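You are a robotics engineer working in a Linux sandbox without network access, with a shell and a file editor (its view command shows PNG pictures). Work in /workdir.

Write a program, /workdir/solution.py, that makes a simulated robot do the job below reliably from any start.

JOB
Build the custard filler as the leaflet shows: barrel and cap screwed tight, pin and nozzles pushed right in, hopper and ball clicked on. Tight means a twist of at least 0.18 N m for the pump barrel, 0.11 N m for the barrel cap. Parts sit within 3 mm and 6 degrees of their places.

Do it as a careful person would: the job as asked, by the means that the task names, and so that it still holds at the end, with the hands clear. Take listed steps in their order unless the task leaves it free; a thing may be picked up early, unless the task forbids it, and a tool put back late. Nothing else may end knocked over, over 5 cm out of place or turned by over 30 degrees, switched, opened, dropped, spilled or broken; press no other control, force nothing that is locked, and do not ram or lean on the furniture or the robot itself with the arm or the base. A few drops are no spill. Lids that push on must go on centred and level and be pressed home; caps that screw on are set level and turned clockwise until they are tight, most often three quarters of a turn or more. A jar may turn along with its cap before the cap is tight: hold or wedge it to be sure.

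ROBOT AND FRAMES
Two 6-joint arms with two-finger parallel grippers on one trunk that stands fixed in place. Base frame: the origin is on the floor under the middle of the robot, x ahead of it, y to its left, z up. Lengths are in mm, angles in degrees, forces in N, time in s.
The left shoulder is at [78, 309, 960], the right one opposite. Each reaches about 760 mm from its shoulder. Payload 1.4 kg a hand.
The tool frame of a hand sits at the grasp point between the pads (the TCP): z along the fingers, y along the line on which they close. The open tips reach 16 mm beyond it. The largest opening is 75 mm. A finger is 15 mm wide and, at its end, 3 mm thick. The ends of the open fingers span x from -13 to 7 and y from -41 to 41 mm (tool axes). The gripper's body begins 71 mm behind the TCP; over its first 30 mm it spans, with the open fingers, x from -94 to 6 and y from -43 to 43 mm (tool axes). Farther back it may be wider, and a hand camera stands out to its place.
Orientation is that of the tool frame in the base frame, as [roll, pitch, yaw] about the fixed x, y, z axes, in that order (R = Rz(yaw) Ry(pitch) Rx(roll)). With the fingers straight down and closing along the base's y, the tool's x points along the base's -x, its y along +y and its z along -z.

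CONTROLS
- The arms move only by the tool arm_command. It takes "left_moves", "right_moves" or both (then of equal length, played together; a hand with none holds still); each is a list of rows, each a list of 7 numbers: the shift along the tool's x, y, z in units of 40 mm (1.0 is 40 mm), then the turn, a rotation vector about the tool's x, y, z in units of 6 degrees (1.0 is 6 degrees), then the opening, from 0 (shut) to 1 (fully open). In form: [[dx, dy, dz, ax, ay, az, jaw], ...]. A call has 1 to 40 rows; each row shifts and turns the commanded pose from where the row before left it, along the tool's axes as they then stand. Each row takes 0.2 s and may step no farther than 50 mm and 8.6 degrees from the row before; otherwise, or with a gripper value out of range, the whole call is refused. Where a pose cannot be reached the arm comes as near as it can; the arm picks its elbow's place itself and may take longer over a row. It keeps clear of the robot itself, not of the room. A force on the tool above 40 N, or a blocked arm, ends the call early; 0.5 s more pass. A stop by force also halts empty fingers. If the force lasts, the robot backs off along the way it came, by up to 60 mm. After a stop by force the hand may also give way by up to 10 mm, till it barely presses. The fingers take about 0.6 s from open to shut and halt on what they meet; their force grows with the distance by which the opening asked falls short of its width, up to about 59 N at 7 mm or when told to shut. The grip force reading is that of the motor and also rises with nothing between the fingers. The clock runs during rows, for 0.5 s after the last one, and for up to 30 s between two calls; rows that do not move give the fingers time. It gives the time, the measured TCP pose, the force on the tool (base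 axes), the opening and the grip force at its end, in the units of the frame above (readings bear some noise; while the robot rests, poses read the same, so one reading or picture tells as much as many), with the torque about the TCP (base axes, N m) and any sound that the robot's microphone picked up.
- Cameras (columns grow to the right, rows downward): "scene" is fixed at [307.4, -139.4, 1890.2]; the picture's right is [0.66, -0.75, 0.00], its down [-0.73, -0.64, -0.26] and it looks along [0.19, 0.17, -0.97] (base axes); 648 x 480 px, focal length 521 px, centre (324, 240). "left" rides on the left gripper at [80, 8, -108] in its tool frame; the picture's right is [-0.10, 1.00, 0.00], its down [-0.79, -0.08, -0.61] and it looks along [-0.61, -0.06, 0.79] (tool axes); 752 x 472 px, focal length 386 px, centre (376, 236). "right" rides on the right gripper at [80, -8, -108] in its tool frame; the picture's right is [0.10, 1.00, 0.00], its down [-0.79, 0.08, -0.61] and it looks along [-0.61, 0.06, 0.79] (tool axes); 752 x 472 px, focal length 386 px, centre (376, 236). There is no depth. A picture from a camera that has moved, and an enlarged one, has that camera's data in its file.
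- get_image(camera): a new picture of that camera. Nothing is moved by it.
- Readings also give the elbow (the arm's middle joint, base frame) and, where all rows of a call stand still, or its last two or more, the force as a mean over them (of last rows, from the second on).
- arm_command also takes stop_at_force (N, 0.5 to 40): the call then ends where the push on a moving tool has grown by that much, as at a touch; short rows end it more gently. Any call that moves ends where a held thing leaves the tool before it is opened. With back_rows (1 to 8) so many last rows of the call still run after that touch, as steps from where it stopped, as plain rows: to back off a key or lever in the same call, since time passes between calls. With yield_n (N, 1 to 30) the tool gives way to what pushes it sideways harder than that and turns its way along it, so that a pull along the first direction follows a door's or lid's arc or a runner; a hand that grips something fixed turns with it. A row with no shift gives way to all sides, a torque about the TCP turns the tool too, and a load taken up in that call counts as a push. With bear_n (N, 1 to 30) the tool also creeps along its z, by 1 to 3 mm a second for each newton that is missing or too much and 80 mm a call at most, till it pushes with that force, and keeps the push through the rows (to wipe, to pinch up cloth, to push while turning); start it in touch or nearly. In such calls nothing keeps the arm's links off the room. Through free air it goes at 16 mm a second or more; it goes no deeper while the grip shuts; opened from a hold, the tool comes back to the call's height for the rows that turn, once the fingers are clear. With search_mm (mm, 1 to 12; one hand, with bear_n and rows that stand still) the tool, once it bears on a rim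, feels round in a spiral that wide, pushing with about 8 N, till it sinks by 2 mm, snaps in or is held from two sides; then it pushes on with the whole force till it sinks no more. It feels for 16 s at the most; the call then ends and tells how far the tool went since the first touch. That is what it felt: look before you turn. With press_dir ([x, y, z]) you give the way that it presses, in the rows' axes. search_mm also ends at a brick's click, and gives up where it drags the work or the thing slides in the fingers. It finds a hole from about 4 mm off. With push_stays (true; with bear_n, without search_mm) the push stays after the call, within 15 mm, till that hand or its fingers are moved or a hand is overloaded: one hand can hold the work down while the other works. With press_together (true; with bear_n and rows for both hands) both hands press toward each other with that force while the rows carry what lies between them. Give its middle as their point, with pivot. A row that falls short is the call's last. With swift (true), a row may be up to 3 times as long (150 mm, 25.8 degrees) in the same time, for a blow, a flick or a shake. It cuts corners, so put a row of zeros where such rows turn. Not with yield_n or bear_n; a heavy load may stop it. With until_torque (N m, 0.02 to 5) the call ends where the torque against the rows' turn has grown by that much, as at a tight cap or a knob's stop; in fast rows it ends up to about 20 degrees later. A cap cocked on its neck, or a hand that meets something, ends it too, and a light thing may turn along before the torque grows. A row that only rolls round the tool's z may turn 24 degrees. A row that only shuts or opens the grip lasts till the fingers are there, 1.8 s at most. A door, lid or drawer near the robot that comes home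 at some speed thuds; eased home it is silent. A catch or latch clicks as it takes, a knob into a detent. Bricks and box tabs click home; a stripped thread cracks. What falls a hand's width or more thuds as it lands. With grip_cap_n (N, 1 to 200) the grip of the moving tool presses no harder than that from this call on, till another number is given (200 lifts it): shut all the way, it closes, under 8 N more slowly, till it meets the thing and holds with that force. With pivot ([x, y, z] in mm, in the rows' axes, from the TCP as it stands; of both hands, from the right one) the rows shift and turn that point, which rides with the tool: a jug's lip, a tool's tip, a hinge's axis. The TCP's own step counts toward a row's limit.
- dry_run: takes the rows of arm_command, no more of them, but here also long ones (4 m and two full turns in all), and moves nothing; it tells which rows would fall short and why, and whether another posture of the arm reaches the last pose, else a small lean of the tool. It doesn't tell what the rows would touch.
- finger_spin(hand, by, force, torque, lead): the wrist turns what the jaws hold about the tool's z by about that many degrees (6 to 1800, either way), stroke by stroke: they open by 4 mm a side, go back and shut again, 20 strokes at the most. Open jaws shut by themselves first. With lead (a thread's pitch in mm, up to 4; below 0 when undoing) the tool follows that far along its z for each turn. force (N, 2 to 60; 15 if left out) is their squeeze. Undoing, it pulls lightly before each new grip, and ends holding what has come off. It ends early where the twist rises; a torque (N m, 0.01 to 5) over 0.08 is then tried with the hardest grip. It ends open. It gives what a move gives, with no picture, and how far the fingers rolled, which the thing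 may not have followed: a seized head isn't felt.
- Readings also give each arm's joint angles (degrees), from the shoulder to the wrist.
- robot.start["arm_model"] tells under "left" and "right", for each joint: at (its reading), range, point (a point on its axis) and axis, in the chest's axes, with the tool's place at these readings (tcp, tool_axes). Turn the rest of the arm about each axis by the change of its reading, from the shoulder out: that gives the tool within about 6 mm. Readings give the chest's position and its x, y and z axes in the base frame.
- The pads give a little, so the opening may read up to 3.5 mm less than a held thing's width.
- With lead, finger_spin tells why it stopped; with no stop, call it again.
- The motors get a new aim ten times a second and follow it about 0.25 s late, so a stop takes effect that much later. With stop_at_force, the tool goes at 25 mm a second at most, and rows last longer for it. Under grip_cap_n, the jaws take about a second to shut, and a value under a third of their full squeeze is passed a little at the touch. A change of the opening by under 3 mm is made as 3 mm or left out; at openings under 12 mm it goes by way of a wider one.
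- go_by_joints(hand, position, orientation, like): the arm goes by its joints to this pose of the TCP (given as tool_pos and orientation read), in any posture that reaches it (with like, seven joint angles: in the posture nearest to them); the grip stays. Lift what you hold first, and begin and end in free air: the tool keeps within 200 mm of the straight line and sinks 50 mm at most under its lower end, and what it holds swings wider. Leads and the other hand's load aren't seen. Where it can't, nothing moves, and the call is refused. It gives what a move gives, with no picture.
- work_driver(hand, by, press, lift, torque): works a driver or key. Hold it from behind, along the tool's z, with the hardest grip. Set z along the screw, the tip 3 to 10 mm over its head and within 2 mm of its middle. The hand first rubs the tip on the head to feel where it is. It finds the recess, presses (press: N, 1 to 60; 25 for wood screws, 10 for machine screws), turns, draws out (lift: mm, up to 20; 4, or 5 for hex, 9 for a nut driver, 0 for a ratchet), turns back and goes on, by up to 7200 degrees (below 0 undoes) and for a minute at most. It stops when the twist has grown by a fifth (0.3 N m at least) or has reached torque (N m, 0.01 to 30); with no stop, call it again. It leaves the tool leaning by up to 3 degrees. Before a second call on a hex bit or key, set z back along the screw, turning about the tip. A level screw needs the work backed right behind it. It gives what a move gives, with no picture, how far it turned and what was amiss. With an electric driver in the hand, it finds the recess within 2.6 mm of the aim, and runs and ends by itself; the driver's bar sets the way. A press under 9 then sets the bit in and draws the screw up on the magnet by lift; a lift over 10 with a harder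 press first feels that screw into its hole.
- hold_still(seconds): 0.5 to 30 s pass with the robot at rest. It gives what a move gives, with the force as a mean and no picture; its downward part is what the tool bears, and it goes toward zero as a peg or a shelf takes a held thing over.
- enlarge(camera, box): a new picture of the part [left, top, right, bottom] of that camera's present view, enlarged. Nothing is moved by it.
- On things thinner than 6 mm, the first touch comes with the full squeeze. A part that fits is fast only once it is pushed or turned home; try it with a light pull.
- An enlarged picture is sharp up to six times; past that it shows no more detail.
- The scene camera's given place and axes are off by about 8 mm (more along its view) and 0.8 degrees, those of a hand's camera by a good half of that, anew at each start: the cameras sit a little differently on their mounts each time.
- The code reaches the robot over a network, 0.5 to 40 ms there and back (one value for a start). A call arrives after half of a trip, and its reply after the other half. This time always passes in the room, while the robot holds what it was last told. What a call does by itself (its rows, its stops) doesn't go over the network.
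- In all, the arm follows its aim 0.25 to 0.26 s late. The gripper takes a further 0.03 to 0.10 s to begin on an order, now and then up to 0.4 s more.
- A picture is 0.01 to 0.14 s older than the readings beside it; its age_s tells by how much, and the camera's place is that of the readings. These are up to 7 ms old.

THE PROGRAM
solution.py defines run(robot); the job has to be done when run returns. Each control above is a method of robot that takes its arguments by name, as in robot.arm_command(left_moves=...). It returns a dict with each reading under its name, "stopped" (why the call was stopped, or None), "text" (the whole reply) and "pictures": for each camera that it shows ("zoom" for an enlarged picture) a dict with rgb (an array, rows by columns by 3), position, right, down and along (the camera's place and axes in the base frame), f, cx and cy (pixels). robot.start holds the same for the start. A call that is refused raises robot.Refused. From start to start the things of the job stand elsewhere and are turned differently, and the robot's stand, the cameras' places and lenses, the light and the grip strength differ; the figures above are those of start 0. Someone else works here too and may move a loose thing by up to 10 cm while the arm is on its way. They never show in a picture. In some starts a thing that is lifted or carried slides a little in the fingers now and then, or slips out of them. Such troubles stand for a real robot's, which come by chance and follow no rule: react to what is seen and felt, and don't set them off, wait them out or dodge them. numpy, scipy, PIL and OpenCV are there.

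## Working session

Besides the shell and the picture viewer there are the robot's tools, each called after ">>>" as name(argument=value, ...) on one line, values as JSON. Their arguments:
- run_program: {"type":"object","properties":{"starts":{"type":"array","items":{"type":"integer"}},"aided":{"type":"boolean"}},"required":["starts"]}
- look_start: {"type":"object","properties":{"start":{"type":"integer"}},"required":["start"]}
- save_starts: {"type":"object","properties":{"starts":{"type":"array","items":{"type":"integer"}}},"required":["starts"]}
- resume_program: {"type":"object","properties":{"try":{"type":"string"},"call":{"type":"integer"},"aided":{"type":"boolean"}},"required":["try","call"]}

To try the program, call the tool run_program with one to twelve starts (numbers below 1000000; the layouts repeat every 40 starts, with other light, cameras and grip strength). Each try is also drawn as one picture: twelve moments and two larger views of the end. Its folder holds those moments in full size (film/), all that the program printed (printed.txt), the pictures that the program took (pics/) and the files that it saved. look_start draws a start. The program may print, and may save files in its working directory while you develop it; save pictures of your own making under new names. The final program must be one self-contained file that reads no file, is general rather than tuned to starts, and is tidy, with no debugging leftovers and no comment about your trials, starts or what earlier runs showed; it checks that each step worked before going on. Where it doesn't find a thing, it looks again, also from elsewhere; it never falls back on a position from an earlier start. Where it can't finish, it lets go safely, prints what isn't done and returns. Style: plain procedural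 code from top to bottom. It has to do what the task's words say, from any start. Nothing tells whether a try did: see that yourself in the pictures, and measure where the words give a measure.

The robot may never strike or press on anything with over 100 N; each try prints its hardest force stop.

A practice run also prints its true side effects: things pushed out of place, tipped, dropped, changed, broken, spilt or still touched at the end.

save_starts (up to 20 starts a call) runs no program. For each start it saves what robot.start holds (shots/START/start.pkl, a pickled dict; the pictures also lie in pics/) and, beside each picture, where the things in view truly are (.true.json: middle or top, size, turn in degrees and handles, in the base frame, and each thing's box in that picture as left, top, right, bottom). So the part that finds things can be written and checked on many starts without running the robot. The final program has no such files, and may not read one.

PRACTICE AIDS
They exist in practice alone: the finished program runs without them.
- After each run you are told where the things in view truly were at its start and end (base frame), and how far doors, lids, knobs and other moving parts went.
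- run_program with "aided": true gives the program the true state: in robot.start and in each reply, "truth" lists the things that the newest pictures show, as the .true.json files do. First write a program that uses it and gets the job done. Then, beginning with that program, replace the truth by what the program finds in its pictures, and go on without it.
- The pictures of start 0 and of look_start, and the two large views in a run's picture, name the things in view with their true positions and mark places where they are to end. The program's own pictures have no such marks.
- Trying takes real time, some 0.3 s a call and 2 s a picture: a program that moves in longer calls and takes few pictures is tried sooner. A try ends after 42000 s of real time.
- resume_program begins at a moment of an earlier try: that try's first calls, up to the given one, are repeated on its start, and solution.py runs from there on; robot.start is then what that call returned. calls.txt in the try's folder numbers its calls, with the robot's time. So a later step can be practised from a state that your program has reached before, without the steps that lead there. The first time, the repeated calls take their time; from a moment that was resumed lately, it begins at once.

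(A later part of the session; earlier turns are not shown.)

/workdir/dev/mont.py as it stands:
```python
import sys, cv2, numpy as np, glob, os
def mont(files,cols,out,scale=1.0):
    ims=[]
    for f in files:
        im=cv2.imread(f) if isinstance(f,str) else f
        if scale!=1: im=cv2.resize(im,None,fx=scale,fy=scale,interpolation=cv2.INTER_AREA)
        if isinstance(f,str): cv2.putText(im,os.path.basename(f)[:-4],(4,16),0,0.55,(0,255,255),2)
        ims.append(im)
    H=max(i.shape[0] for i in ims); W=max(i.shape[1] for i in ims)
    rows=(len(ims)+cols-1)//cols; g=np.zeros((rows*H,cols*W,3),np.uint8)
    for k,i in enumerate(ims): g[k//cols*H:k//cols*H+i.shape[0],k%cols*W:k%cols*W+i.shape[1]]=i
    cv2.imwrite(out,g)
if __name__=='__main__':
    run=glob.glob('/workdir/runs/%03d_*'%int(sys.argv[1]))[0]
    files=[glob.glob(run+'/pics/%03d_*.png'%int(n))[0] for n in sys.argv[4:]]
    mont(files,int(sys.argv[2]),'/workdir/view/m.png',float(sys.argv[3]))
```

```bash
cd /workdir/dev; cat src/e_looking.py
```

```text
# ---------------------------------------------------------------- looking

BODY_MIDDLE = np.array([0, -20, 60.0])
BODY_INSIDE = filling(BODY, -99, 0, 100)
BOARD = box(-455, 475, -185, 140, -100, 0)
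LOOSE_PARTS = box(-500, 520, -200, 150, 0, 115)


def camera_pose(picture):
    return pose(np.array([picture['right'], picture['down'], picture['along']]).T, picture['position'])


def snap(camera, points=None):
    """A picture from a camera, or an enlarged one that takes in the given points."""
    if points is None:
        picture = robot.get_image(camera=camera)['pictures'][camera]
    else:
        whole = {**world['cameras'][camera], 'pose': eye_of(camera)}
        size = np.array([whole['cx'], whole['cy']])
        pixels = project(whole, points)
        half = size * np.clip((np.ptp(pixels, axis=0) / 2 / size).max(), 0.3, 0.95)
        middle = np.clip((pixels.min(0) + pixels.max(0)) / 2, half, 2 * size - half)
        window = [int(round(edge)) for edge in (*(middle - half), *(middle + half))]
        picture = robot.enlarge(camera=camera, box=window)['pictures']['zoom']
    picture = dict(picture, pose=eye_of(camera), hand=[])
    if camera in arms:
        picture['hand'] = placed(hand_shape(arms[camera]['gap']), tool_of(camera))
    return picture


def eye_of(camera):
    return tool_of(camera) @ arms[camera]['mount'] if camera in arms else camera_pose(world['cameras'][camera])


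def corners(middle, radius):
    return middle + radius * np.vstack([np.eye(3), -np.eye(3)])


def viewpoint(hand, target, away, tilt, swing=0, roll=0):
    """A free pose from which the hand's camera sees a point past the fingers, from that far away or farther."""
    outward = target[:2] - [60, 300 * SIDE[hand]]
    facing = pointing(np.degrees(np.arctan2(outward[1], outward[0])) + swing, tilt) @ turn(Z, roll)
    for more in (0, 40, 80, -40, 130, -80, 190, 260, -120):
        tool = shift(target) @ facing @ shift(-arms[hand]['mount'][:3, 3] - (away + more) * np.array([-0.45, 0, 0.89]))
        joints = joints_for(hand, tool)
        if room_in_joints(joints) > 8 and clearance(hand, [joints], 75, things())[0] > 35:
            return tool
    return None


def find_body():
    """Seeks the body all over the scene camera's picture, by its edges."""
    picture = snap('scene')
    places = np.array([[x, y, 750.0] for x in range(150, 800, 9) for y in range(-650, 650, 9)])
    places = places[in_view(picture, places, [])]
    tiles, candidates = np.unique(places[:, :2] // 330, axis=0, return_inverse=True)[1], []
    for tile in (places[tiles == k] for k in range(tiles.max() + 1)):
        for yaw in range(0, 360, 8):
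            at = shift(tile.mean(0)) @ turn(Z, yaw)
            points, _, normals = visible_edges(picture, placed(BODY[:6], at), [], 9)
            if len(points) > 40:
                pixels = project(picture, tile[:, None] + (points - at[:3, 3]))
                scores = edge_score(picture, pixels, normals, 2) / len(points)
                candidates.append((scores.max(), shift(tile[scores.argmax()]) @ turn(Z, yaw)))
    fits = [fit([picture], BODY, at, at, [6, 6, 12, 0.5, 0.5, 3])
            for _, at in sorted(candidates, key=lambda candidate: -candidate[0])[:10]]
    at = max(fits, key=lambda result: result[1])[0]
    close = snap('scene', corners(carried(at, BODY_MIDDLE), 170))
    at, quality = fit([close], BODY, at, at, [4, 4, 12, 0.6, 0.6, 1.5])
    return shift(at[:3, 3]) @ turn(Z, np.degrees(np.arctan2(at[1, 0], at[0, 0]))), quality


def calibrate_camera(hand, pictures):
    """Finds where the camera sits on the hand, from the open fingers in its pictures."""
    arm = arms[hand]
    lines = [(np.array(edge[k:k + 2]) + [0, arm['gap'] / 2, 0]) * [1, side, 1]
             for side in (1, -1) for edge in FINGER_EDGES for k in range(len(edge) - 1)]
    shape = [dict(frame=np.eye(4), lines=lines, middle=np.zeros(3), radius=0, opaque=False)]
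    pictures = [dict(picture, pose=arm['mount'], hand=[]) for picture in pictures]
    error, quality = fit(pictures, shape, np.eye(4), arm['mount'], [4, 4, 4, 0.4, 0.4, 0.4])
    if quality > 0.35:
        arm['mount'] = inverse(error) @ arm['mount']


def calibrate_joints(views, first_guess):
    """Finds the offsets of the joint readings and the body's pose that explain the hand cameras' views of it."""
    def misfit(numbers):
        body, errors = first_guess @ shift(numbers[12:15]) @ turn(Z, numbers[15]), []
        for hand, joints, seen in views:
            eye = links(hand, joints + numbers[:12].reshape(2, 6)[list(SIDE).index(hand)])[-1] @ arms[hand]['mount']
            errors.extend(untwist(inverse(body @ shift(BODY_MIDDLE)) @ eye @ seen @ shift(BODY_MIDDLE)) * [1, 1, 1, 5, 5, 5])
        return np.r_[errors, numbers / ([1.5] * 12 + [15, 15, 15, 1.5])]

    numbers = least_squares(misfit, np.zeros(16), loss='soft_l1', f_scale=2).x
    arms['left']['offsets'], arms['right']['offsets'] = numbers[:6], numbers[6:12]
    world['body'] = world['board'] = first_guess @ shift(numbers[12:15]) @ turn(Z, numbers[15])


def nearer_hand(point):
    return min(SIDE, key=lambda hand: length(point[:2] - [60, 300 * SIDE[hand]]))


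def calibrate(hand, views, first_guess):
    """Looks at the body and the board from several sides, to correct the hand's camera and joint readings."""
    pictures, known = [], 0
    for x, *view in ((0, 400, 15), (0, 270, 45, 0, -20), (0, 290, 35, 30), (0, 290, 35, -30, 15), (-220, 380, 10),
                     (-370, 340, 20, 15), (-340, 340, 20, -20), (220, 380, 10), (370, 340, 20, -15), (340, 340, 20, 20)):
        target = carried(world['body'], BODY_MIDDLE if x == 0 else [x, 10, 20])
        tool = viewpoint(hand, target, *view) if x == 0 or nearer_hand(target) == hand else None
        if tool is None:
            continue
        travel(hand, tool)
        settle(hand, tool)
        pictures.append(dict(snap(hand), joints=arms[hand]['joints']))
        if in_view(pictures[-1], carried(world['body'], BODY_INSIDE), []).mean() < 0.4:
            continue
        seen, middle = world['body'], world['body'] @ shift(BODY_MIDDLE)
        for spread in ([6, 6, 6, 1, 1, 1] if known else [16, 16, 16, 2.5, 2.5, 2.5], [3, 3, 3, 0.7, 0.7, 0.7]):
            seen, quality = fit(pictures[-1:], BODY, seen, middle, spread)
        if quality > 0.45:
            known += 1
            views.append((hand, arms[hand]['joints'], inverse(pictures[-1]['pose']) @ seen))
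            calibrate_joints(views, first_guess)
    if known < 2:
        raise Trouble('the %s camera does not find the body' % hand)
    calibrate_camera(hand, pictures)
    calibrate_joints(views, first_guess)
    return pictures


def likeness(picture, part):
    """A copy of the picture whose colours tell how much each pixel has the colour of a part."""
    wood = carried(world['board'], np.mgrid[-440:450:12, -170:120:12, 0:1].reshape(3, -1).T)
    wood = wood[in_view(picture, wood, things() + STAND)]
    if len(wood) < 10:
        return None
    colour = np.median(colours(picture, wood), 0) + part['colour']
    tolerance = 0.3 * np.abs(part['colour']) + [0.07, 0.05, 0.45]
    return dict(picture, colours=np.exp(-0.5 * (((picture['colours'] - colour) / tolerance) ** 2).sum(2)))


def search(pictures, name, around=None, step=12):
    """Seeks a part by its colour and then its edges: on the board, or anywhere within 130 mm of a point.

    step is the angle between the turns that are tried. Gives the pose and how well it fits, or None and 0.
    """
    part, others = kind(name), things([name]) + STAND
    round_part = part['axis'] is Z
    facings = pose(world['board'][:3, :3], np.zeros(3)) @ turn(Z, np.arange(0, 360, 360 if round_part else step))
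    middle = part['middle'] * (Z if round_part else 1)
    places = np.mgrid[-560:580:4, -290:200:4, 1:2].reshape(3, -1).T - Z
    inland = -distance([BOARD], places - 50 * Z)
    places = carried(world['board'], places + np.outer(part['rest'] + middle[2] - 12 * (inland < 0), Z))
    places = places[inland > 15 if around is None else length(places - around) < 130]
    places = places[distance(others, places) > 8]
    views = [(picture, like) for picture in pictures for like in [likeness(picture, part)] if like]

    def contrast(like, facing, at):
        return sum(sign * colours(like, at[..., None, :] + carried(facing, part[key] - middle)).mean(-1)
                   for sign, key in ((1, 'inside'), (-1, 'around')))

    scores, counts = np.zeros((len(facings), len(places))), np.full(len(places), 0.3)
    for picture, like in views:
        seen = in_view(picture, places, others)
        counts += seen
        seen &= colours(dict(like, colours=cv2.dilate(like['colours'], np.ones((25, 25)))), places) > 0.4
        scores[:, seen] += [contrast(like, facing, places[seen]) for facing in facings]
    best = None, 0
    for k in peaks(places, scores.max(0) / counts, 20, 6):
        for facing in facings[list({scores[:, k].argmax(), scores[:, k].argmax() - len(facings) // 2})]:
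            at, worths = shift(places[k]) @ facing @ shift(-middle), []
            shares = [in_view(picture, carried(at, part['skin']), others).mean() for picture, _ in views]
            order = np.argsort([length(picture['pose'][:3, 3] - places[k]) for picture, _ in views])
            for picture, like in [views[i] for i in order if shares[i] > max(0.6, max(shares) - 0.15)][:3]:
                wide = 3 if worths else 4 + 0.15 * length(part['skin'] - middle).max()
                spread = [wide, wide, 1.5, 0, 0, 0 if round_part else wide / 2]
                at, quality = fit([picture], part['shape'], at, at @ shift(middle), spread, others)
                worths.append(quality + 0.5 * contrast(like, pose(at[:3, :3], np.zeros(3)), carried(at, middle)))
            if distance(others, carried(at, part['skin'])).min() > -1:
                best = max(best, (at, (sum(worths) + 0.1) / (len(worths) + 0.25)), key=lambda result: result[1])
    return best


def survey(names, pictures=()):
    """Seeks parts all over the board, from more and more places, and gives those that it has not found."""
    pictures, missing = list(pictures), list(names)
    for name in names:
        world['loose'].pop(name, None)
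    world['unseen'] = placed([LOOSE_PARTS], world['board'])
    for spots, view in (((), ()), ((-380, -170, 170, 380), (380, 12, 0)), ((400, 200, 0, -200, -400), (300, 25, 25)),
                        ((-400, -200, 0, 200, 400), (300, 25, -25))):
        for x in spots:
            target = carried(world['board'], [x, -10, 10])
            tool = viewpoint(nearer_hand(target), target, *view)
            if tool is not None:
                travel(nearer_hand(target), tool)
                pictures.append(snap(nearer_hand(target)))
        for name in list(missing) if pictures else ():
            at, worth = search(pictures, name, step=12 if spots else 90)
            if worth > 0.55:
                world['loose'][name] = at
                missing.remove(name)
        if not missing:
            break
    world['unseen'] = []
    return missing


def get_ready():
    """Finds the body, calibrates both arms on it, and finds the parts."""
    world.update(cameras=robot.start['pictures'], loose={}, fitted={}, unseen=[])
    for hand in SIDE:
        arms[hand] = dict(offsets=np.zeros(6), lag=np.array([FRICTION_LAG] * 2), jaw=75, held=None, home=True)
    note(robot.start)
    for hand, arm in arms.items():
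        arm['mount'] = inverse(tool_of(hand)) @ camera_pose(world['cameras'][hand])
    for swing in (0, -50, 45):
        for hand in SIDE:
            set_aim(hand, HOME + [swing, 0, 0, 0, 0, 0])
        at, quality = find_body()
        if quality > 0.42:
            break
    else:
        raise Trouble('the filler body is not to be seen')
    for hand in SIDE if swing else ():
        set_aim(hand, HOME)
    world.update(body=at, board=at, unseen=placed([LOOSE_PARTS], at))
    views = []
    pictures = {hand: calibrate(hand, views, at) for hand in SIDE}
    for hand, arm in arms.items():
        for picture in pictures[hand]:
            tool = links(hand, picture['joints'] + arm['offsets'])[-1]
            picture.update(pose=tool @ arm['mount'], hand=placed(hand_shape(75), tool))
    pairs = ('ring', 'cone', 'nozzle')
    survey([name + number for name in KIT for number in ((' 1', ' 2') if name in pairs else ('',))],
           pictures['left'] + pictures['right'])
```

```bash
cd /workdir/dev; cat src/f_planning.py src/g_handling.py
```

```text
# ---------------------------------------------------------------- choosing grasps

FINGERTIP = np.array([1, 0, 15.0])

# The leaflet's order, and each part's seat in the body's frame.
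SEATS = {'ring 1': (INLET, 0, 61.5), 'ring 2': (PUMP, 0, 61.5), 'cone 1': (INLET, 0, 68), 'cone 2': (PUMP, 0, 68),
         'barrel': (PUMP, 0, 69.5), 'spring': (PUMP, 0, 82), 'piston': (PUMP, 0, 112), 'cap': (PUMP, 0, 131),
         'collar': (PUMP, 0, 149), 'handle': (0, 0, 194), 'pin': (0, -15.7, 194), 'ball': (118.3, 0, 202),
         'tray': (60, -92, 11.6), 'nozzle 1': (35, -56, 43.6), 'nozzle 2': (85, -56, 43.6),
         'hopper': (INLET, 0, 69.5), 'lid': (INLET, 0, 170.4)}

# pinches: where the lowest corner of the fingers may take the part. headings: which way they may point in its frame.
# width: across the pinch. squeeze: the grip's force. entry: how far from its seat the part comes to the mouth.
# drop: how far from its seat it is let go.
HANDLING = {
    'ring': dict(pinches=[(x, 0, 2.5) for x in (-21, 21)], width=5.5, squeeze=12, entry=20.5, drop=17.5),
    'cone': dict(pinches=[(0, 0, 14)], width=11.2, squeeze=20, entry=14, drop=2),
    'barrel': dict(pinches=[(0, 0, 50)], width=43.6, squeeze=20, entry=12.5, drop=0),
    'spring': dict(pinches=[(0, 0, 17)], width=31.5, squeeze=10, entry=63, drop=48),
    'piston': dict(pinches=[(0, 0, 52)], width=11.8, squeeze=25, entry=33, drop=2),
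    'cap': dict(pinches=[(0, 0, 3)], width=55, squeeze=25, entry=54, drop=0),
    'collar': dict(pinches=[(0, 0, 3)], width=25.8, squeeze=25, entry=36, drop=3),
    'handle': dict(pinches=[(118.3, 0, 9.5)], headings=(70, 90, 110, 250, 270, 290), width=7.8, squeeze=60, entry=20, drop=0),
    'pin': dict(pinches=[(0, -8, -8)], width=17.4, squeeze=60, entry=42, drop=0),
    'ball': dict(pinches=[(0, 0, 4)], width=32.4, squeeze=40, entry=15, drop=0),
    'tray': dict(pinches=[(x, 0, 5) for x in (-48.3, 48.3)], headings=(90, 270), width=2.2, squeeze=30, entry=5, drop=1),
    'nozzle': dict(pinches=[(0, -8, -8)], width=19.8, squeeze=60, entry=23, drop=0),
    'hopper': dict(pinches=[(x, 0, 86) for x in (-50.7, 50.7)], width=2.7, squeeze=40, entry=12.5, drop=0),
    'lid': dict(pinches=[(0, 0, 15)], width=22.5, squeeze=30, entry=8, drop=1),
}
TILTS = np.arange(-2, 56, 4)


def grasp_at(pinch, heading, tilt):
    tool = pointing(heading, tilt) @ shift(-FINGERTIP)
    return shift(pinch - Z * carried(tool, FINGER[0])[:, 2].min()) @ tool


for key, part in KIT.items():
    part.update({'headings': (90,), **HANDLING[key]}, way=Y if part['axis'] is Y else -Z)
    ways = list(itertools.product(part['pinches'], part['headings'], TILTS))
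    part['grasps'] = np.array([grasp_at(*way) for way in ways])
    part['slant'] = np.array([abs(tilt - 20) / 150 for _, _, tilt in ways])
    if part['axis'] is Y:
        part.update(turns=turn(Y, np.arange(-60, 61, 5)), roll=np.abs(np.arange(-60, 61, 5)) / 150)
    else:
        part.update(turns=turn(Z, np.arange(0, 360, 6 if part['axis'] is Z else 180 if key == 'tray' else 360)), roll=0)


def ease(hand, tools, gap, shape):
    """How well the arm can pass through each row of tool poses: above 0 if it can, and about 1 if with ease."""
    joints = joints_for(hand, tools)
    room = (room_in_joints(joints).min(-1) - 2) / 18
    free, possible = np.full(room.shape, -1.0), room > 0
    if possible.any():
        gaps = clearance(hand, joints[possible].reshape(-1, 6), gap, shape, tips=False)
        free[possible] = (gaps.reshape(possible.sum(), -1).min(1) - 2) / 12
    return np.minimum(room, free).clip(None, 1) + 0.03 * (room + free).clip(None, 5) * (np.minimum(room, free) > 0)


def reach(name, at, seated=False):
    """For each hand and grasp: the ease of holding a part at a pose, and that pose with the part turned for it."""
    part = kind(name)
    steps = np.outer([part['drop'], part['entry'] + 10], -at[:3, :3] @ part['way']) if seated else np.outer([0, 35], Z)
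    poses, shape = at @ part['turns'], things([name])
    tools = shift(steps) @ (poses @ part['grasps'][:, None])[:, :, None]
    eases = np.array([ease(hand, tools, min(75, part['width'] + (8 if seated else 18)), shape) for hand in SIDE])
    eases = np.where(eases > 0, eases * (1 - part['roll'] * (1 if seated else 2)), -1)
    return eases.max(-1), poses[eases.argmax(-1)]


def best_grasp(name, source, target):
    """Of two reaches: the least ease, the hand, the tool's pose in the part's frame, and the part's two poses."""
    least = np.minimum(source[0], target[0])
    worth = np.where(least > 0, least + 0.2 * (source[0] + target[0]) - kind(name)['slant'], -9)
    k = np.unravel_index(worth.argmax(), worth.shape)
    log('  grasp', name, list(SIDE)[k[0]], 'tilt', TILTS[k[1] % len(TILTS)], source[0][k].round(2), target[0][k].round(2)) if least[k] > 0 and VERBOSE else 0  #dev
    return least[k], list(SIDE)[k[0]], kind(name)['grasps'][k[1]], source[1][k], target[1][k]


def plan(name, goal):
    """Chooses how to take a part to its seat or, where no one grasp does that well, to a free place on the way.

    Gives the hand, the grasp, the part's poses at both ends, and whether that end is the seat.
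    """
    part, source, target = kind(name), reach(name, world['loose'][name]), reach(name, goal, True)
    least, *direct = best_grasp(name, source, target)
    best = 3 * least, *direct, True
    for x, y in itertools.product(range(-300, 401, 70), (-130, -50, 30)) if least < 0.25 else ():
        for yaw in (0,) if part['axis'] is Z else (-30, 0, 30):
            place = world['board'] @ shift([x, y, -part['low']]) @ turn(Z, yaw)
            if distance(things([name]), carried(place, part['skin'])).min() > 30:
                between = reach(name, place)
                first, *choice = best_grasp(name, source, between)
                second = best_grasp(name, between, target)[0]
                worth = min(first, second) + 0.2 * second - length(place[:3, 3] - world['loose'][name][:3, 3]) / 2000
                best = max(best, (worth if min(first, second) > 0 else -1, *choice, False), key=lambda result: result[0])
    if best[0] <= 0:
        raise Trouble('the %s is out of reach' % name)
    return best[1:]


VERBOSE = True; log = print  #dev
# ---------------------------------------------------------------- taking parts up

def find_again(hand, name, pictures):
    """Seeks a part that is not where it was: near that place, from farther off too, and then all over the board."""
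    place = carried(world['loose'].pop(name), kind(name)['middle'])
    for view in (None, (330, 20), (330, 30, 35), (330, 30, -35)):
        tool = view and viewpoint(hand, place, *view)
        if tool is not None:
            world['unseen'] = placed([box(-110, 110, -110, 110, -50, 70)], shift(place))
            travel(hand, tool)
            world['unseen'] = []
            pictures = pictures + [snap(hand)]
        at, worth = search(pictures, name, place)
        if worth > 0.6:
            world['loose'][name] = at
            return
    if survey([name]):
        raise Trouble('the %s is not to be found' % name)


def locate(hand, name):
    """Takes a close look at a loose part. Tells whether it still stands about where it was thought to."""
    part, others, guess = kind(name), things([name]), world['loose'][name]
    picture = snap(hand)
    for wide, slope in ((5, 2 if part['axis'] is Y else 0.4), (8, 7)):
        spread = [wide, wide, wide / 2, slope, slope, 0 if part['axis'] is Z else wide / 2]
        at, quality = fit([picture], part['shape'], guess, shift(carried(guess, part['middle'])), spread, others)
        if quality > 0.45:
            break
    else:
        find_again(hand, name, [picture])
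        return False
    if name == 'handle':
        ends = [at, at @ shift([117.3, 0, 0]) @ turn(Z, 180)]
        at = max(ends, key=lambda end: fit([picture], part['shape'][1:], end, end, [0.7] * 3 + [0] * 3,
                                           placed(part['shape'][:1], end))[1])
    world['loose'][name] = at
    return length(at[:3, 3] - guess[:3, 3]) < 15


def pick(name, goal):
    """Takes a part up. Gives the hand, where the part is to go, and whether that is its seat."""
    part = kind(name)
    for _ in range(7):
        hand, grasp, world['loose'][name], end, seated = plan(name, goal)
        arm = arms[hand]
        if arm['aim_known']:
            open_jaw(hand, part['width'] + 18)
        travel(hand, shift(40 * Z) @ world['loose'][name] @ grasp)
        settle(hand, shift(32 * Z) @ world['loose'][name] @ grasp)
        if not locate(hand, name):
            continue
        at = world['loose'][name]
        settle(hand, shift(24 * Z) @ at @ grasp)
        if not locate(hand, name):
            continue
        at = world['loose'][name]
        glide(hand, at @ grasp, 40)
        log('pick miss', untwist(inverse(at @ grasp) @ tool_of(hand)).round(1))  #dev
        shut_jaw(hand, part['squeeze'])
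        log('gap', arm['gap'], 'for', part['width'], untwist(inverse(at @ grasp) @ tool_of(hand)).round(1))  #dev
        off_centre = carried(inverse(tool_of(hand)) @ at @ grasp, FINGERTIP)[1]
        grip = shift(-off_centre * Y) @ inverse(tool_of(hand)) @ at
        if -4.5 < arm['gap'] - part['width'] < 3:
            arm.update(held=name, grip=grip)
            del world['loose'][name]
            glide(hand, shift(25 * Z) @ tool_of(hand))
            if see_held(hand, [snap(hand, held_points(hand))], things()):
                return hand, end, seated
            world['loose'][name] = at
        open_jaw(hand, part['width'] + 18)
        glide(hand, shift(35 * Z) @ at @ grasp)
    raise Trouble('the %s cannot be taken up' % name)


def held_pose(hand):
    return tool_of(hand) @ arms[hand]['grip']


def held_points(hand):
    skin = carried(tool_of(hand), load_of(hand))
    return np.vstack([skin + 12, skin - 12])


def see_held(hand, pictures, blockers):
    """Measures how the part sits in the fingers. Tells whether it is there."""
    arm = arms[hand]
    pinch = tool_of(hand) @ shift([-2, 0, 10])
    for spread in ([1, 0.6, 1, 0.7, 2, 0.7], [4, 1, 4, 2, 8, 2]):
        at, quality = fit(pictures, kind(arm['held'])['shape'], held_pose(hand), pinch, spread, blockers)
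        if quality > 0.45:
            arm['grip'] = inverse(tool_of(hand)) @ at
            return True
    return False


# ---------------------------------------------------------------- putting parts in

def assembly(without=None):
    """The shape of the parts that are fitted."""
    return [solid for name, seat in world['fitted'].items() if name != without
            for solid in placed(kind(name)['shape'], world['body'] @ seat)]


def see_body(hand, name, wide=1.5):
    """Measures the body's pose as seen from close by a part's seat. Gives an enlarged picture of that place."""
    mouth = world['body'] @ shift(SEATS[name] - kind(name)['entry'] * kind(name)['way'])
    held = placed(kind(name)['shape'], held_pose(hand)) if arms[hand]['held'] else []
    points = corners(mouth[:3, 3], 35)
    pictures = [snap(hand), snap(hand, np.vstack([points, held_points(hand)]) if held else points)]
    for count, spread in ((1, wide), (2, 1)):
        world['body'], quality = fit(pictures[:count], BODY, world['body'], mouth, [spread] * 3 + [spread / 4] * 3,
                                     held + assembly())
    return pictures[1]


def come_near(hand, name, tool):
    """Goes to a pose near a part's seat, given in the body's frame, after a look from farther off."""
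    for back in (45, 20, 0):
        off = shift(back * (backward(world['body'] @ tool) + 0.5 * Z)) @ world['body'] @ tool
        joints = joints_for(hand, off)
        if room_in_joints(joints) > 3 and clearance(hand, [joints], arms[hand]['gap'], things(), load_of(hand))[0] > 8:
            break
    travel(hand, off)
    see_body(hand, name, 5)
    travel(hand, world['body'] @ tool)


def short_of(hand, seat):
    """How far the held part still has to go along its way to a seat in the body's frame."""
    return (seat[:3, 3] - (inverse(world['body']) @ held_pose(hand))[:3, 3]) @ kind(arms[hand]['held'])['way']


def tool_before(hand, seat, back):
    """The tool's pose when the held part is that far from a seat in the body's frame."""
    return world['body'] @ shift(-back * kind(arms[hand]['held'])['way']) @ seat @ inverse(arms[hand]['grip'])


def align(hand, name, seat):
    """Steers the held part by sight to just before the mouth of its seat."""
    arm, part, settled = arms[hand], kind(name), False
    for count in range(7):
        mouth = tool_before(hand, seat, part['entry']) @ arm['grip']
        if not settled:
            settle(hand, tool_before(hand, seat, part['entry'] + 9), world['body'][:3, :3] @ part['way'])
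        elif trim(hand, arm['grip'][:3, 3], mouth[:3, 3]):
            return
        close = see_body(hand, name)
        if not see_held(hand, [close], placed(BODY, world['body']) + assembly()):
            raise Trouble('the %s has left the fingers' % name)
        error = untwist(inverse(world['body'] @ seat) @ held_pose(hand))
        log('align', error.round(1))  #dev
        off = length(np.cross(error[:3], part['way']))
        settled = off < (4 if part['way'][2] else 1.2) and length(error[3:]) < 2
        settled &= 3 < short_of(hand, seat) - part['entry'] < 14
        if settled and not part['way'][2]:
            return


def feed(hand, name, seat):
    """Moves the held part along its way, a little at a time, until it is at its seat or sticks."""
    arm, part = arms[hand], kind(name)
    last = part['drop'] or -2
    for count, back in enumerate([*np.arange(part['entry'] - 6, last + 3, -10), last]):
        if count == 0 and part['way'][2]:
            lower = (back - short_of(hand, seat)) / levers(hand, held_pose(hand)[:3, 3])[0][1, 2]
            play(hand, arm['aim'] + np.outer([0.4, 0.75, 1, 1], np.eye(6)[1] * lower))
        else:
            glide(hand, tool_before(hand, seat, back), 35)
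        log('feed', back, untwist(inverse(world['body'] @ seat) @ held_pose(hand)).round(1), arms[hand]['force'])  #dev
        if short_of(hand, seat) > back + 4:
            break
    return short_of(hand, seat)


def let_go(hand, way):
    open_jaw(hand, kind(arms[hand]['held'])['width'] + 10)
    glide(hand, shift(-30 * way) @ tool_of(hand), 50)


def see_seated(hand, name):
    """Measures where a part that has been let go sits on the body."""
    part, close = kind(name), see_body(hand, name, 2)
    guess = world['body'] @ shift(SEATS[name])
    at, quality = fit([close], part['shape'], guess, guess @ shift(part['middle']), [1.5, 1.5, 3, 2, 2, 1],
                      placed(BODY, world['body']) + assembly(name))
    log('SEATED', name, round(quality, 2), untwist(inverse(guess) @ at).round(1))  #dev
    return inverse(world['body']) @ at


def put_in(name):
    part = kind(name)
    goal = world['body'] @ shift(SEATS[name])
    hand, end, seated = pick(name, goal)
    seat = inverse(world['body']) @ end
    come_near(hand, name, inverse(world['body']) @ tool_before(hand, seat, part['entry'] + 20))
    align(hand, name, seat)
    left = feed(hand, name, seat)
    snap(hand, held_points(hand))  #dev
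    save('fed ' + name)  #dev
    let_go(hand, world['body'][:3, :3] @ part['way'])
    world['fitted'][name] = shift(SEATS[name])
    see_seated(hand, name)
    truth()  #dev
    save(name)  #dev
```

```bash
cd /workdir/dev; cat wrap.py lg.sh show.py dv.py; ls ../runs/016_start0 ../runs/016_start0/pics | head -80; ls ../start0 ../start0/pics ../shots; ls ../view; nproc; free -g
```

```text
"""dev wrapper: logs calls, draws fits, saves state for resuming"""
import os, sys, pickle, time, traceback, glob, json
import numpy as np, cv2
import main as m, dv
class Rob:
    def __init__(s,robot,n=0): s.r=robot; s.start=robot.start; s.Refused=robot.Refused; s.n=n; s.t=robot.start.get('time',0); s.log=[]; s.truth=robot.start.get('truth')
    def __getattr__(s,name):
        def f(**k):
            r=getattr(s.r,name)(**k)
            if name!='dry_run': s.n+=1
            s.t=r.get('time',s.t)
            if r.get('truth'): s.truth=r['truth']
            if r.get('stopped'): log('STOPPED',r['stopped'])
            for l in r.get('text','').split('\n'):
                if any(w in l for w in ('sound','hear','click','thud','crack')): log('SOUND',l)
            for p in r.get('pictures',{}).values(): p['n']=s.n
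            s.log.append((s.n,name,k,{a:b for a,b in r.items() if a!='pictures'}))
            return r
        return f
T0=time.time()
def log(*a):
    with open('dev.txt','a') as f: print('[%d %.0fs r%.0f]'%(m.robot.n,m.robot.t,time.time()-T0),*a,file=f)
def name_of(shape):
    return 'body' if shape is m.BODY else next((k for k,v in m.KIT.items() if v['shape'] is shape),'other')
def pretty(T): return m.untwist(T).round(1)
FITS=[]; quiet=[0]
def hook():
    fit=m.fit
    def fit2(pictures,shape,guess,frame,spread,blockers=()):
        at,q=fit(pictures,shape,guess,frame,spread,blockers)
        if not quiet[0]:
            log('  fit',name_of(shape),[p.get('n') for p in pictures],'q %.2f'%q,'d',m.untwist(m.inverse(frame)@at@m.inverse(guess)@frame).round(1))
            FITS.append(([{k:v for k,v in p.items() if k in('n','f','cx','cy','pose','hand')} for p in pictures],name_of(shape),shape,guess,frame,spread,blockers,at,q))
        return at,q
    m.fit=fit2
    for fn in ('search','find_body'):
        def w(f,fn):
            def g(*a,**k):
                quiet[0]+=1
                try: r=f(*a,**k)
                finally: quiet[0]-=1
                log(' ',fn,a[1:2],'%.2f'%r[1],None if r[0] is None else pretty(m.inverse(m.world.get('board',np.eye(4)))@r[0]))
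                if a and r[0] is not None and r[1]>0.5: FITS.append(([{k:v for k,v in p.items() if k in('n','f','cx','cy','pose','hand')} for p in a[0]],a[1],m.kind(a[1])['shape'],r[0],r[0],None,m.things([a[1]]),r[0],r[1]))
                return r
            return g
        setattr(m,fn,w(getattr(m,fn),fn))
    m.log=log; m.save=save; m.truth=truth; m.pretty=pretty
def save(tag):
    w={k:v for k,v in m.world.items() if k!='cameras'}; w['cameras']={c:{a:b for a,b in p.items() if a!='rgb'} for c,p in m.world['cameras'].items()}
    pickle.dump((w,m.arms),open('state_%d.pkl'%m.robot.n,'wb')); log('STATE',tag)
def truth(*names):
    t={}
    for x in m.robot.truth or []: t.setdefault(x['name'],[]).append(x)
    if 'filler body' not in t: return
    b=t['filler body'][0]; B=m.shift(b['centre'])@m.turn(m.Z,b['yaw'])@m.shift([-2.5,45,-103])
    log('TRUTH body',b['centre'],b['yaw'],[(x['name'],(m.carried(m.inverse(B),x['centre'])).round().tolist(),x['tilt']) for n in t for x in t[n] if n!='filler body' and abs(m.carried(m.inverse(B),x['centre'])[0])<140])
def begin(robot,resume=None):
    m.robot=Rob(robot,resume[1] if resume else 0); hook()
    if resume:
        w,a=pickle.load(open(glob.glob('/workdir/runs/%03d_start%s/state_%d.pkl'%(resume[0],resume[2] if len(resume)>2 else '*',resume[1]))[0],'rb')); m.world.update(w); m.arms.update(a)
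def end():
    pickle.dump(FITS,open('fits.pkl','wb')); pickle.dump(m.robot.log,open('log.pkl','wb'))
def guarded(f):
    try: f()
    except Exception: log(traceback.format_exc()); print(traceback.format_exc()[-200:])
    finally: end()
#!/bin/bash
# lg.sh RUN [grep -v pattern]
cat /workdir/runs/$(printf %03d ${1%.*})_start$( [[ $1 == *.* ]] && echo ${1#*.} || echo '*')/dev.txt | grep -v "${2:-    glide}" | sed 's/ r[0-9]*\]/]/; s/  */ /g; s/\[ /[/g; s/ \]/]/g'
"""show.py RUN COLS SCALE n1 n2 ... : pictures with the fits drawn"""
from dv import *
import sys,glob,pickle,os
run=rundir(sys.argv[1])
F=pickle.load(open(run+'/fits.pkl','rb')); ims=[]
files=sorted(f for f in glob.glob(run+'/pics/*.png') if '/000_' not in f)
log=pickle.load(open(run+'/log.pkl','rb')); ns=[l[0] for l in log if l[1] in('get_image','enlarge')]
files=dict(zip(ns,files[len(files)-len(ns):]))
for a in sys.argv[4:]:
    n=int(a.rstrip('r')); im=cv2.imread(files[n]); last={}
    for pics,name,shape,guess,frame,spread,bl,at,q in F:
        for p in pics:
            if p['n']==n and name!='other': last[name,tuple((at[:3,3]/25).round())]=(dict(p,rgb=im[...,::-1].copy()),shape,at,bl)
    if not a.endswith('r'):
        for p,shape,at,bl in last.values(): im=draw(p,[(shape,at)],bl,im)
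    if im.shape[1]==752: im=im[::-1,::-1].copy()
    cv2.putText(im,str(n),(4,20),0,0.7,(0,255,255),2); ims.append(im)
mont(ims,int(sys.argv[2]),'/workdir/view/m.png',float(sys.argv[3]))
"""dev helpers on top of main"""
import cv2, numpy as np, main as m
from mont import mont
np.set_printoptions(precision=2,suppress=True,linewidth=200)
def draw(pic,items,blockers=(),im=None):
    im=np.ascontiguousarray(pic['rgb'][...,::-1]).copy() if im is None else im
    for shape,T in items:
        P,u,n=m.visible_edges(pic,m.placed(shape,T),list(blockers),5)
        if not len(P): continue
        d,w=m.match(pic,u,n,1.0)
        for p,ww in zip(u,w): cv2.circle(im,(int(p[0]*16),int(p[1]*16)),14,(0,255,0) if ww>0.5 else (0,0,255),-1,cv2.LINE_AA,4)
    return im
import glob, pickle
def rundir(a):
    a=str(a).split('.'); return glob.glob('/workdir/runs/%03d_start%s'%(int(a[0]),a[1] if len(a)>1 else '*'))[0]
def runpics(a):
    run=rundir(a); files=sorted(f for f in glob.glob(run+'/pics/*.png') if '/000_' not in f)
    log=pickle.load(open(run+'/log.pkl','rb')); ns=[l[0] for l in log if l[1] in('get_image','enlarge')]
    return dict(zip(ns,files[len(files)-len(ns):]))
def full(p,files): return dict(p,rgb=cv2.imread(files[p['n']])[...,::-1].copy())
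../runs/016_start0:
calls.txt
dev.txt
film
film.png
fits.pkl
log.pkl
pics
printed.txt
solution.py
state_153.pkl
state_157.pkl
state_183.pkl
state_187.pkl

../runs/016_start0/pics:
113_zoom.json
113_zoom.png
119_left.json
119_left.png
122_left.json
122_left.png
127_zoom.json
127_zoom.png
130_left.json
130_left.png
131_zoom.json
131_zoom.png
135_left.json
135_left.png
136_zoom.json
136_zoom.png
145_left.json
145_left.png
146_zoom.json
146_zoom.png
155_left.json
155_left.png
156_zoom.json
156_zoom.png
160_left.json
160_left.png
161_zoom.json
161_zoom.png
170_left.json
170_left.png
171_zoom.json
171_zoom.png
174_left.json
174_left.png
175_zoom.json
175_zoom.png
178_left.json
178_left.png
179_zoom.json
179_zoom.png
181_zoom.json
181_zoom.png
185_left.json
185_left.png
186_zoom.json
186_zoom.png
192_left.json
192_left.png
195_left.json
195_left.png
199_zoom.json
199_zoom.png
201_left.json
201_left.png
202_zoom.json
202_zoom.png
207_left.json
207_left.png
208_zoom.json
208_zoom.png
211_left.json
211_left.png
212_zoom.json
212_zoom.png
../shots:
0
1
10
11
12
13
14
15
16
17
18
19
2
3
4
5
6
7
8
9

../start0:
pics

../start0/pics:
000_left.json
000_left.png
000_right.json
000_right.png
000_scene.json
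000_scene.png
leaf.png
m.png
m0.png
m1.png
2
               total        used        free      shared  buff/cache   available
Mem:               3           0           3           0           0           3
Swap:              0           0           0
```

```bash
cd /workdir/dev; ./lg.sh 16 "fit body" | cut -c1-220 | head -120
```

```text
[92 120s] grasp ring 2 left tilt 34 1.15 1.08
[96 129s] glide [0.2 1.7 0.8 -2.6 0.5 0.5] err [-0.1 -0.1 -0.22 0.59 -0.22 -0.37] aim-read [0.24 0.67 0.3 0.03 0.36 0.32] L
[97 129s] fit ring [97] q 0.72 d [-6.1 2. 0.7 0.5 0.4 -0.]
[99 132s] glide [0.5 1.9 0.5 -2.5 1.1 1.1] err [0.07 0.02 -0.13 -0.05 -0.17 0.] aim-read [0.41 0.73 0.28 -0.31 0.41 0.69] L
[100 132s] fit ring [100] q 0.72 d [-0.3 -0.4 -0.5 0.2 0.1 -0.]
[101 134s] glide [0.2 3.8 1.1 -5. 0.1 0.1] err [0.03 0.13 -0.07 -0.27 0.04 -0.05] aim-read [0.37 0.85 0.34 -0.57 0.38 0.58] 
[101 134s] pick miss [0.5 0.9 -0.6 -0.1 0.2 0.]
[102 136s] gap 6.5 for 5.5 [0.2 0.7 -0. -0.1 -0. -0.]
[103 137s] glide [0. -3.9 -1.2 5.1 0. 0.] err [-0.08 0.28 0.26 0.1 -0.07 -0.09] aim-read [0.28 -0.72 -0.54 0.7 0.2 0.52] 
[104 137s] fit ring [104] q 0.58 d [-0.3 -0.8 -0.8 -1. 0.4 0.6]
[110 148s] glide [0.2 0.2 3.8 -3.6 0.6 0.6] err [-0. 0.1 -0.16 -0.06 0.11 -0.17] aim-read [0.33 0.82 0.25 -0.35 0.6 0.52] L
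[112 148s] fit ring [112] q 0.65 d [0.4 -0. -0.8 0.3 0.4 -0.3]
[112 148s] align [-3.1 -0.3 29.8 -0.8 -0.4 0.4]
[112 148s] trim [-2.95 -2.99]
[113 150s] trim [-2.56 1.81]
[114 152s] trim [-1.12 0.66]
[115 153s] trim [0.7 -0.26]
[116 154s] trim [1.22 -0.21]
[117 156s] trim [3.54 -0.2]
[118 157s] trim [-2.31 -0.19]
[121 158s] fit ring [121] q 0.65 d [0.1 0.1 0.1 0.5 -0.1 -0.3]
[121 158s] align [1. 0. 24.2 -0.3 -1.4 0.7]
[121 158s] trim [-0.6 0.9]
[122 160s] trim [-1.02 -0.02]
[123 161s] trim [0.66 -0.51]
[124 163s] trim [0.19 -0.62]
[125 164s] trim [1.34 0.11]
[126 165s] trim [1.85 0.3]
[127 167s] trim [-2. 0.46]
[130 168s] fit ring [130] q 0.65 d [0. 0. 0. 0.2 0. -0.1]
[130 168s] align [0.5 -0.3 20.4 -0.1 -1.2 1.1]
[132 171s] glide [0.4 -0.4 2.7 -2.6 1.2 1.] err [-0.03 0.38 -1.18 0.49 -0.25 -0.17] aim-read [0.3 -0.62 -0.84 0.17 0.3 0.44] L
[134 171s] fit ring [134] q 0.63 d [0. -0. -0.1 -0. 0. -0.]
[134 171s] align [-2.1 -2.3 26.9 0.1 0.3 0.5]
[134 171s] trim [-4.11 -1.49]
[135 172s] trim [1.91 0.68]
[136 174s] trim [-3.43 1.26]
[137 175s] trim [-1.12 -0.43]
[138 176s] trim [-2.1 -0.32]
[139 178s] trim [0.91 -0.39]
[140 179s] trim [1.75 0.08]
[143 180s] fit ring [143] q 0.64 d [0. 0. 0.1 -0.1 0.1 0.1]
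[143 180s] align [2.1 2.4 34.4 0.3 -0.4 -0.3]
[143 180s] trim [0.09 1.12]
[144 182s] trim [-0.04 0.76]
[145 183s] trim [0.09 -0.3]
[147 183s] fit ring [147] q 0.65 d [-0.1 0. 0.1 0. -0. 0.]
[147 183s] align [0.4 2.6 33.1 0.4 0.1 -0.1]
[147 183s] trim [0.3 -0.56]
[148 185s] trim [0.59 0.47]
[149 186s] trim [-0.03 0.46]
[151 186s] fit ring [151] q 0.64 d [0. -0. -0.1 0. -0. -0.]
[151 186s] align [1.4 2.7 36.6 0.5 -0.1 -0.2]
[152 188s] feed 17.5 [-0.3 -2.6 23.7 -1.4 0.5 -0.2] [-4.8 3.4 -0.7]
[153 188s] STATE fed ring 2
[155 191s] glide [-0. 0.6 -7.9 7.3 -0. -0.] err [-0.03 -0.05 1.12 -0.6 -0.01 -0.04] aim-read [0.12 0.67 0.32 0. -0.12 0.19] 
[157 191s] fit ring [157] q 0.51 d [-0.2 -1. 11.7 12.2 -1.5 0.]
[157 191s] SEATED ring 2 0.51 [-0.1 -0.2 11.5 12.2 -1.5 0.]
[157 191s] TRUTH body [510.0, 40.0, 855.0] -91.0 [('seal ring', [70.0, 0.0, 77.0], 14), ('seal ring', [-80.0, -0.0, 66.0], 0)]
[157 191s] STATE ring 2
[157 191s] grasp cone 1 left tilt 22 1.15 1.1
[161 200s] glide [0.6 1.6 1.3 -3.1 1. 1.1] err [0.36 0.04 0.93 -0.61 0.3 0.45] aim-read [0.7 0.76 0.67 -0.68 0.72 0.97] L
[162 200s] fit cone [162] q 0.65 d [-2.9 2.1 1.2 0. 0.2 0.]
[164 203s] glide [0.2 1.9 1.5 -3.3 0.6 0.7] err [0.05 -0.3 0.57 -0.47 -0.14 -0.08] aim-read [0.39 0.44 0.78 -0.85 0.43 0.67] L
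[165 203s] fit cone [165] q 0.62 d [-0.4 -0.3 0.2 0. 0.2 -0.]
[166 204s] glide [0.1 3.3 2. -5.3 -0.1 -0.] err [0.05 -0.01 0.06 -0.13 0.15 -0.19] aim-read [0.34 0.58 0.56 -0.75 -0.25 0.5] 
[166 204s] pick miss [0.1 -0.2 -0.1 0.1 0.1 -0.2]
[167 207s] gap 10.9 for 11.2 [0.3 -0.3 0.7 0.2 -0.2 -0.3]
[168 208s] glide [0. -3.7 -1.7 5.4 0. 0.] err [0. 0.22 0.25 -0.02 0.01 0.02] aim-read [0.34 -0.77 -0.55 0.58 -0.23 0.48] 
[169 208s] fit cone [169] q 0.48 d [-1.5 0. 2.8 -0. 4.2 0.]
[175 215s] glide [0.5 0.7 2.2 -2.6 0.9 0.8] err [0.01 0.28 0.05 -0.06 0.09 -0.08] aim-read [0.34 0.87 0.55 -0.67 0.59 0.63] L
[177 215s] fit cone [177] q 0.50 d [-0. -0. 0.1 -0. -0.1 0.]
[177 215s] align [0.7 0.9 25.7 0.3 -0.1 0.2]
[177 215s] trim [-1.56 0.25]
[178 217s] trim [-1.03 0.38]
[179 218s] trim [0.22 -0.25]
[181 218s] fit cone [181] q 0.51 d [0. 0. 0. 0.1 -0.2 -0.]
[181 218s] align [0.6 1.5 20.6 0.8 0.4 0.5]
[181 218s] trim [0.09 0.03]
[182 220s] feed 8 [1.1 2.6 14.1 0.6 0.4 0.5] [-2.2 1.2 2.3]
[183 220s] STATE fed cone 1
[185 222s] glide [-0. -0.9 -5.3 6.2 -0. -0.] err [-0.02 -0.17 0.44 -0.41 -0.01 -0.01] aim-read [0.19 -1.16 -0.36 0.19 0.19 0.35] 
[187 222s] fit cone [187] q 0.22 d [-0.1 -1.3 -3.3 -2.1 4.3 0.]
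[187 222s] SEATED cone 1 0.22 [-0.8 -1.7 -3.2 -2.1 4.3 0.]
[187 222s] TRUTH body [510.0, 40.0, 855.0] -91.0 [('valve cone', [-81.0, -5.0, 84.0], 51), ('seal ring', [70.0, 0.0, 76.0], 14), ('seal ring', [-80.0, -0.0, 66.0], 0)]
[187 222s] STATE cone 1
[187 222s] grasp cone 2 left tilt 46 1.13 1.1
[191 231s] glide [0.3 2.3 1.3 -3.5 0.5 1.] err [0.15 -0.14 -0.01 -0.16 -0.06 -0.04] aim-read [0.48 0.59 0.51 -0.8 0.48 0.63] L
[192 231s] fit cone [192] q 0.58 d [-2. 1.5 -0.1 0.1 0.1 -0.]
[194 233s] glide [0.4 2.1 0.7 -3.2 0.5 1.2] err [0.05 -0.12 0.19 -0.38 -0.09 0.15] aim-read [0.38 0.55 0.71 -1.11 0.46 0.8] L
[195 233s] fit cone [195] q 0.57 d [-0.4 0.3 -0. 0. 0.1 -0.]
[196 235s] glide [0. 4.2 1.3 -5.7 -0. 0.1] err [-0.07 0.15 0.19 -0.65 -0.04 -0.04] aim-read [0.3 0.75 0.8 -1.56 0.46 0.69] 
[196 235s] pick miss [-0.6 -0.8 -0.6 0.2 0.2 -0.2]
[197 237s] gap 10.7 for 11.2 [1.2 -1.7 0.5 -0.1 0.2 -0.3]
[198 238s] glide [0. -4.6 -1.1 5.7 0. 0.] err [-0.01 0.26 0.25 -0.13 -0. -0.02] aim-read [0.23 -0.74 -0.55 0.47 0.24 0.27] 
[199 238s] fit cone [199] q 0.41 d [0.3 0. -0.1 0. -0.1 -0.]
[199 238s] fit cone [199] q 0.39 d [0.3 0.1 -0.2 0.1 -0.1 -0.1]
[201 240s] glide [-0.2 -1.3 -0.4 1.9 -0.3 -0.4] err [-0.18 0.39 0.67 -0.73 -0.2 0.19] aim-read [-0.45 -0.61 -0.13 -0.13 -0.6 -0.26] 
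[201 240s] grasp cone 2 left tilt 46 1.13 1.1
[205 245s] glide [0.2 2.3 0.7 -3.6 0.3 0.7] err [-0.27 -0.06 0.28 -0.04 -0.46 -0.21] aim-read [0.07 0.54 0.89 -0.95 0.09 0.51] L
[206 245s] fit cone [206] q 0.56 d [0.4 -1.1 0.3 0.1 0.1 0.]
[208 248s] glide [0.5 2. 1.3 -3.5 0.9 1.] err [-0.03 -0.16 0.12 -0.18 0.1 0.24] aim-read [0.31 0.41 0.87 -1.11 0.65 0.86] L
[209 248s] fit cone [209] q 0.57 d [-0.2 0.3 -0.1 0.1 0. 0.]
[210 249s] glide [-0.1 4.2 1.2 -5.6 0.2 0.2] err [-0.13 -0.15 0.08 -0.05 -0.26 -0.24] aim-read [0.23 0.34 0.89 -1.08 0.34 0.5] 
[210 249s] pick miss [0.6 -0.3 0.7 0. 0.3 -0.2]
[211 251s] gap 10.9 for 11.2 [1.9 -1.1 1.6 0.1 0.4 -0.2]
[212 253s] glide [0. -4.6 -1.1 5.7 0. 0.] err [-0.04 0.13 0.8 -0.66 -0.01 -0.12] aim-read [0.14 -0.86 -0. -0.06 0.24 0.42] 
[213 253s] fit cone [213] q 0.39 d [0.2 0. -0.2 -0. -0.2 0.]
[213 253s] fit cone [213] q 0.38 d [0.3 0. -0.2 0. -0.3 -0.]
[215 255s] glide [-0.3 -1.8 0.1 1.5 -0.4 -0.3] err [-0.26 0.23 0.06 -0.34 -0.18 -0.05] aim-read [-0.53 -0.77 0.04 0.26 -0.58 -0.5] 
[215 255s] grasp cone 2 left tilt 46 1.13 1.1
[219 260s] glide [0.2 2.3 1. -3.3 0.2 0.8] err [-0.2 0.32 -0.22 0.09 -0.27 -0.25] aim-read [0.13 0.82 0.59 -0.94 0.33 0.48] L
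[220 260s] fit cone [220] q 0.57 d [1.3 -0.7 0.1 0.1 0.1 -0.]
[222 262s] glide [0.3 2.4 1.1 -3.6 0.4 1.1] err [-0.21 0.06 -0.4 0.81 -0.22 -0.42] aim-read [0.13 0.71 0.3 -0.17 0.38 0.19] L
[223 262s] fit cone [223] q 0.57 d [0.1 0. -0.3 0. 0.1 0.]
[224 264s] glide [-0.2 4.5 0.6 -4.6 -0.2 -0.4] err [-0.18 0.05 -0.09 0.22 -0.15 -0.21] aim-read [-0.5 0.73 0.41 -0.36 -0.67 -0.66] 
[224 264s] pick miss [-0.5 -0.3 0.5 -0.1 0.1 0.]
[225 266s] gap 10.9 for 11.2 [1.1 -0.7 0.8 0.2 -0. 0.2]
[226 267s] glide [0. -4.6 -1.1 5.7 0. 0.] err [-0. 0.13 0.64 -0.31 -0. 0.01] aim-read [-0.31 -0.87 -0.16 0.29 -0.29 -0.11] 
[227 267s] fit cone [227] q 0.41 d [0.7 0. -0.7 0.4 -0.3 -0.4]
```

View /workdir/start0/pics/leaf.png

```text
The path /workdir/start0/pics/leaf.png does not exist. Please provide a valid path.
```

View /workdir/start0/pics/000_scene.png

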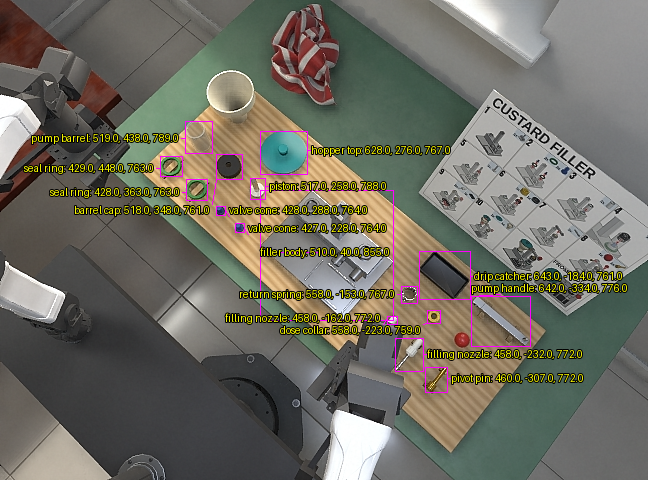

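```bash
cd /workdir/dev; python3 show.py 16 2 1 112 121 151 153r 177 181r 183r 199
```

```text
(no output)
```

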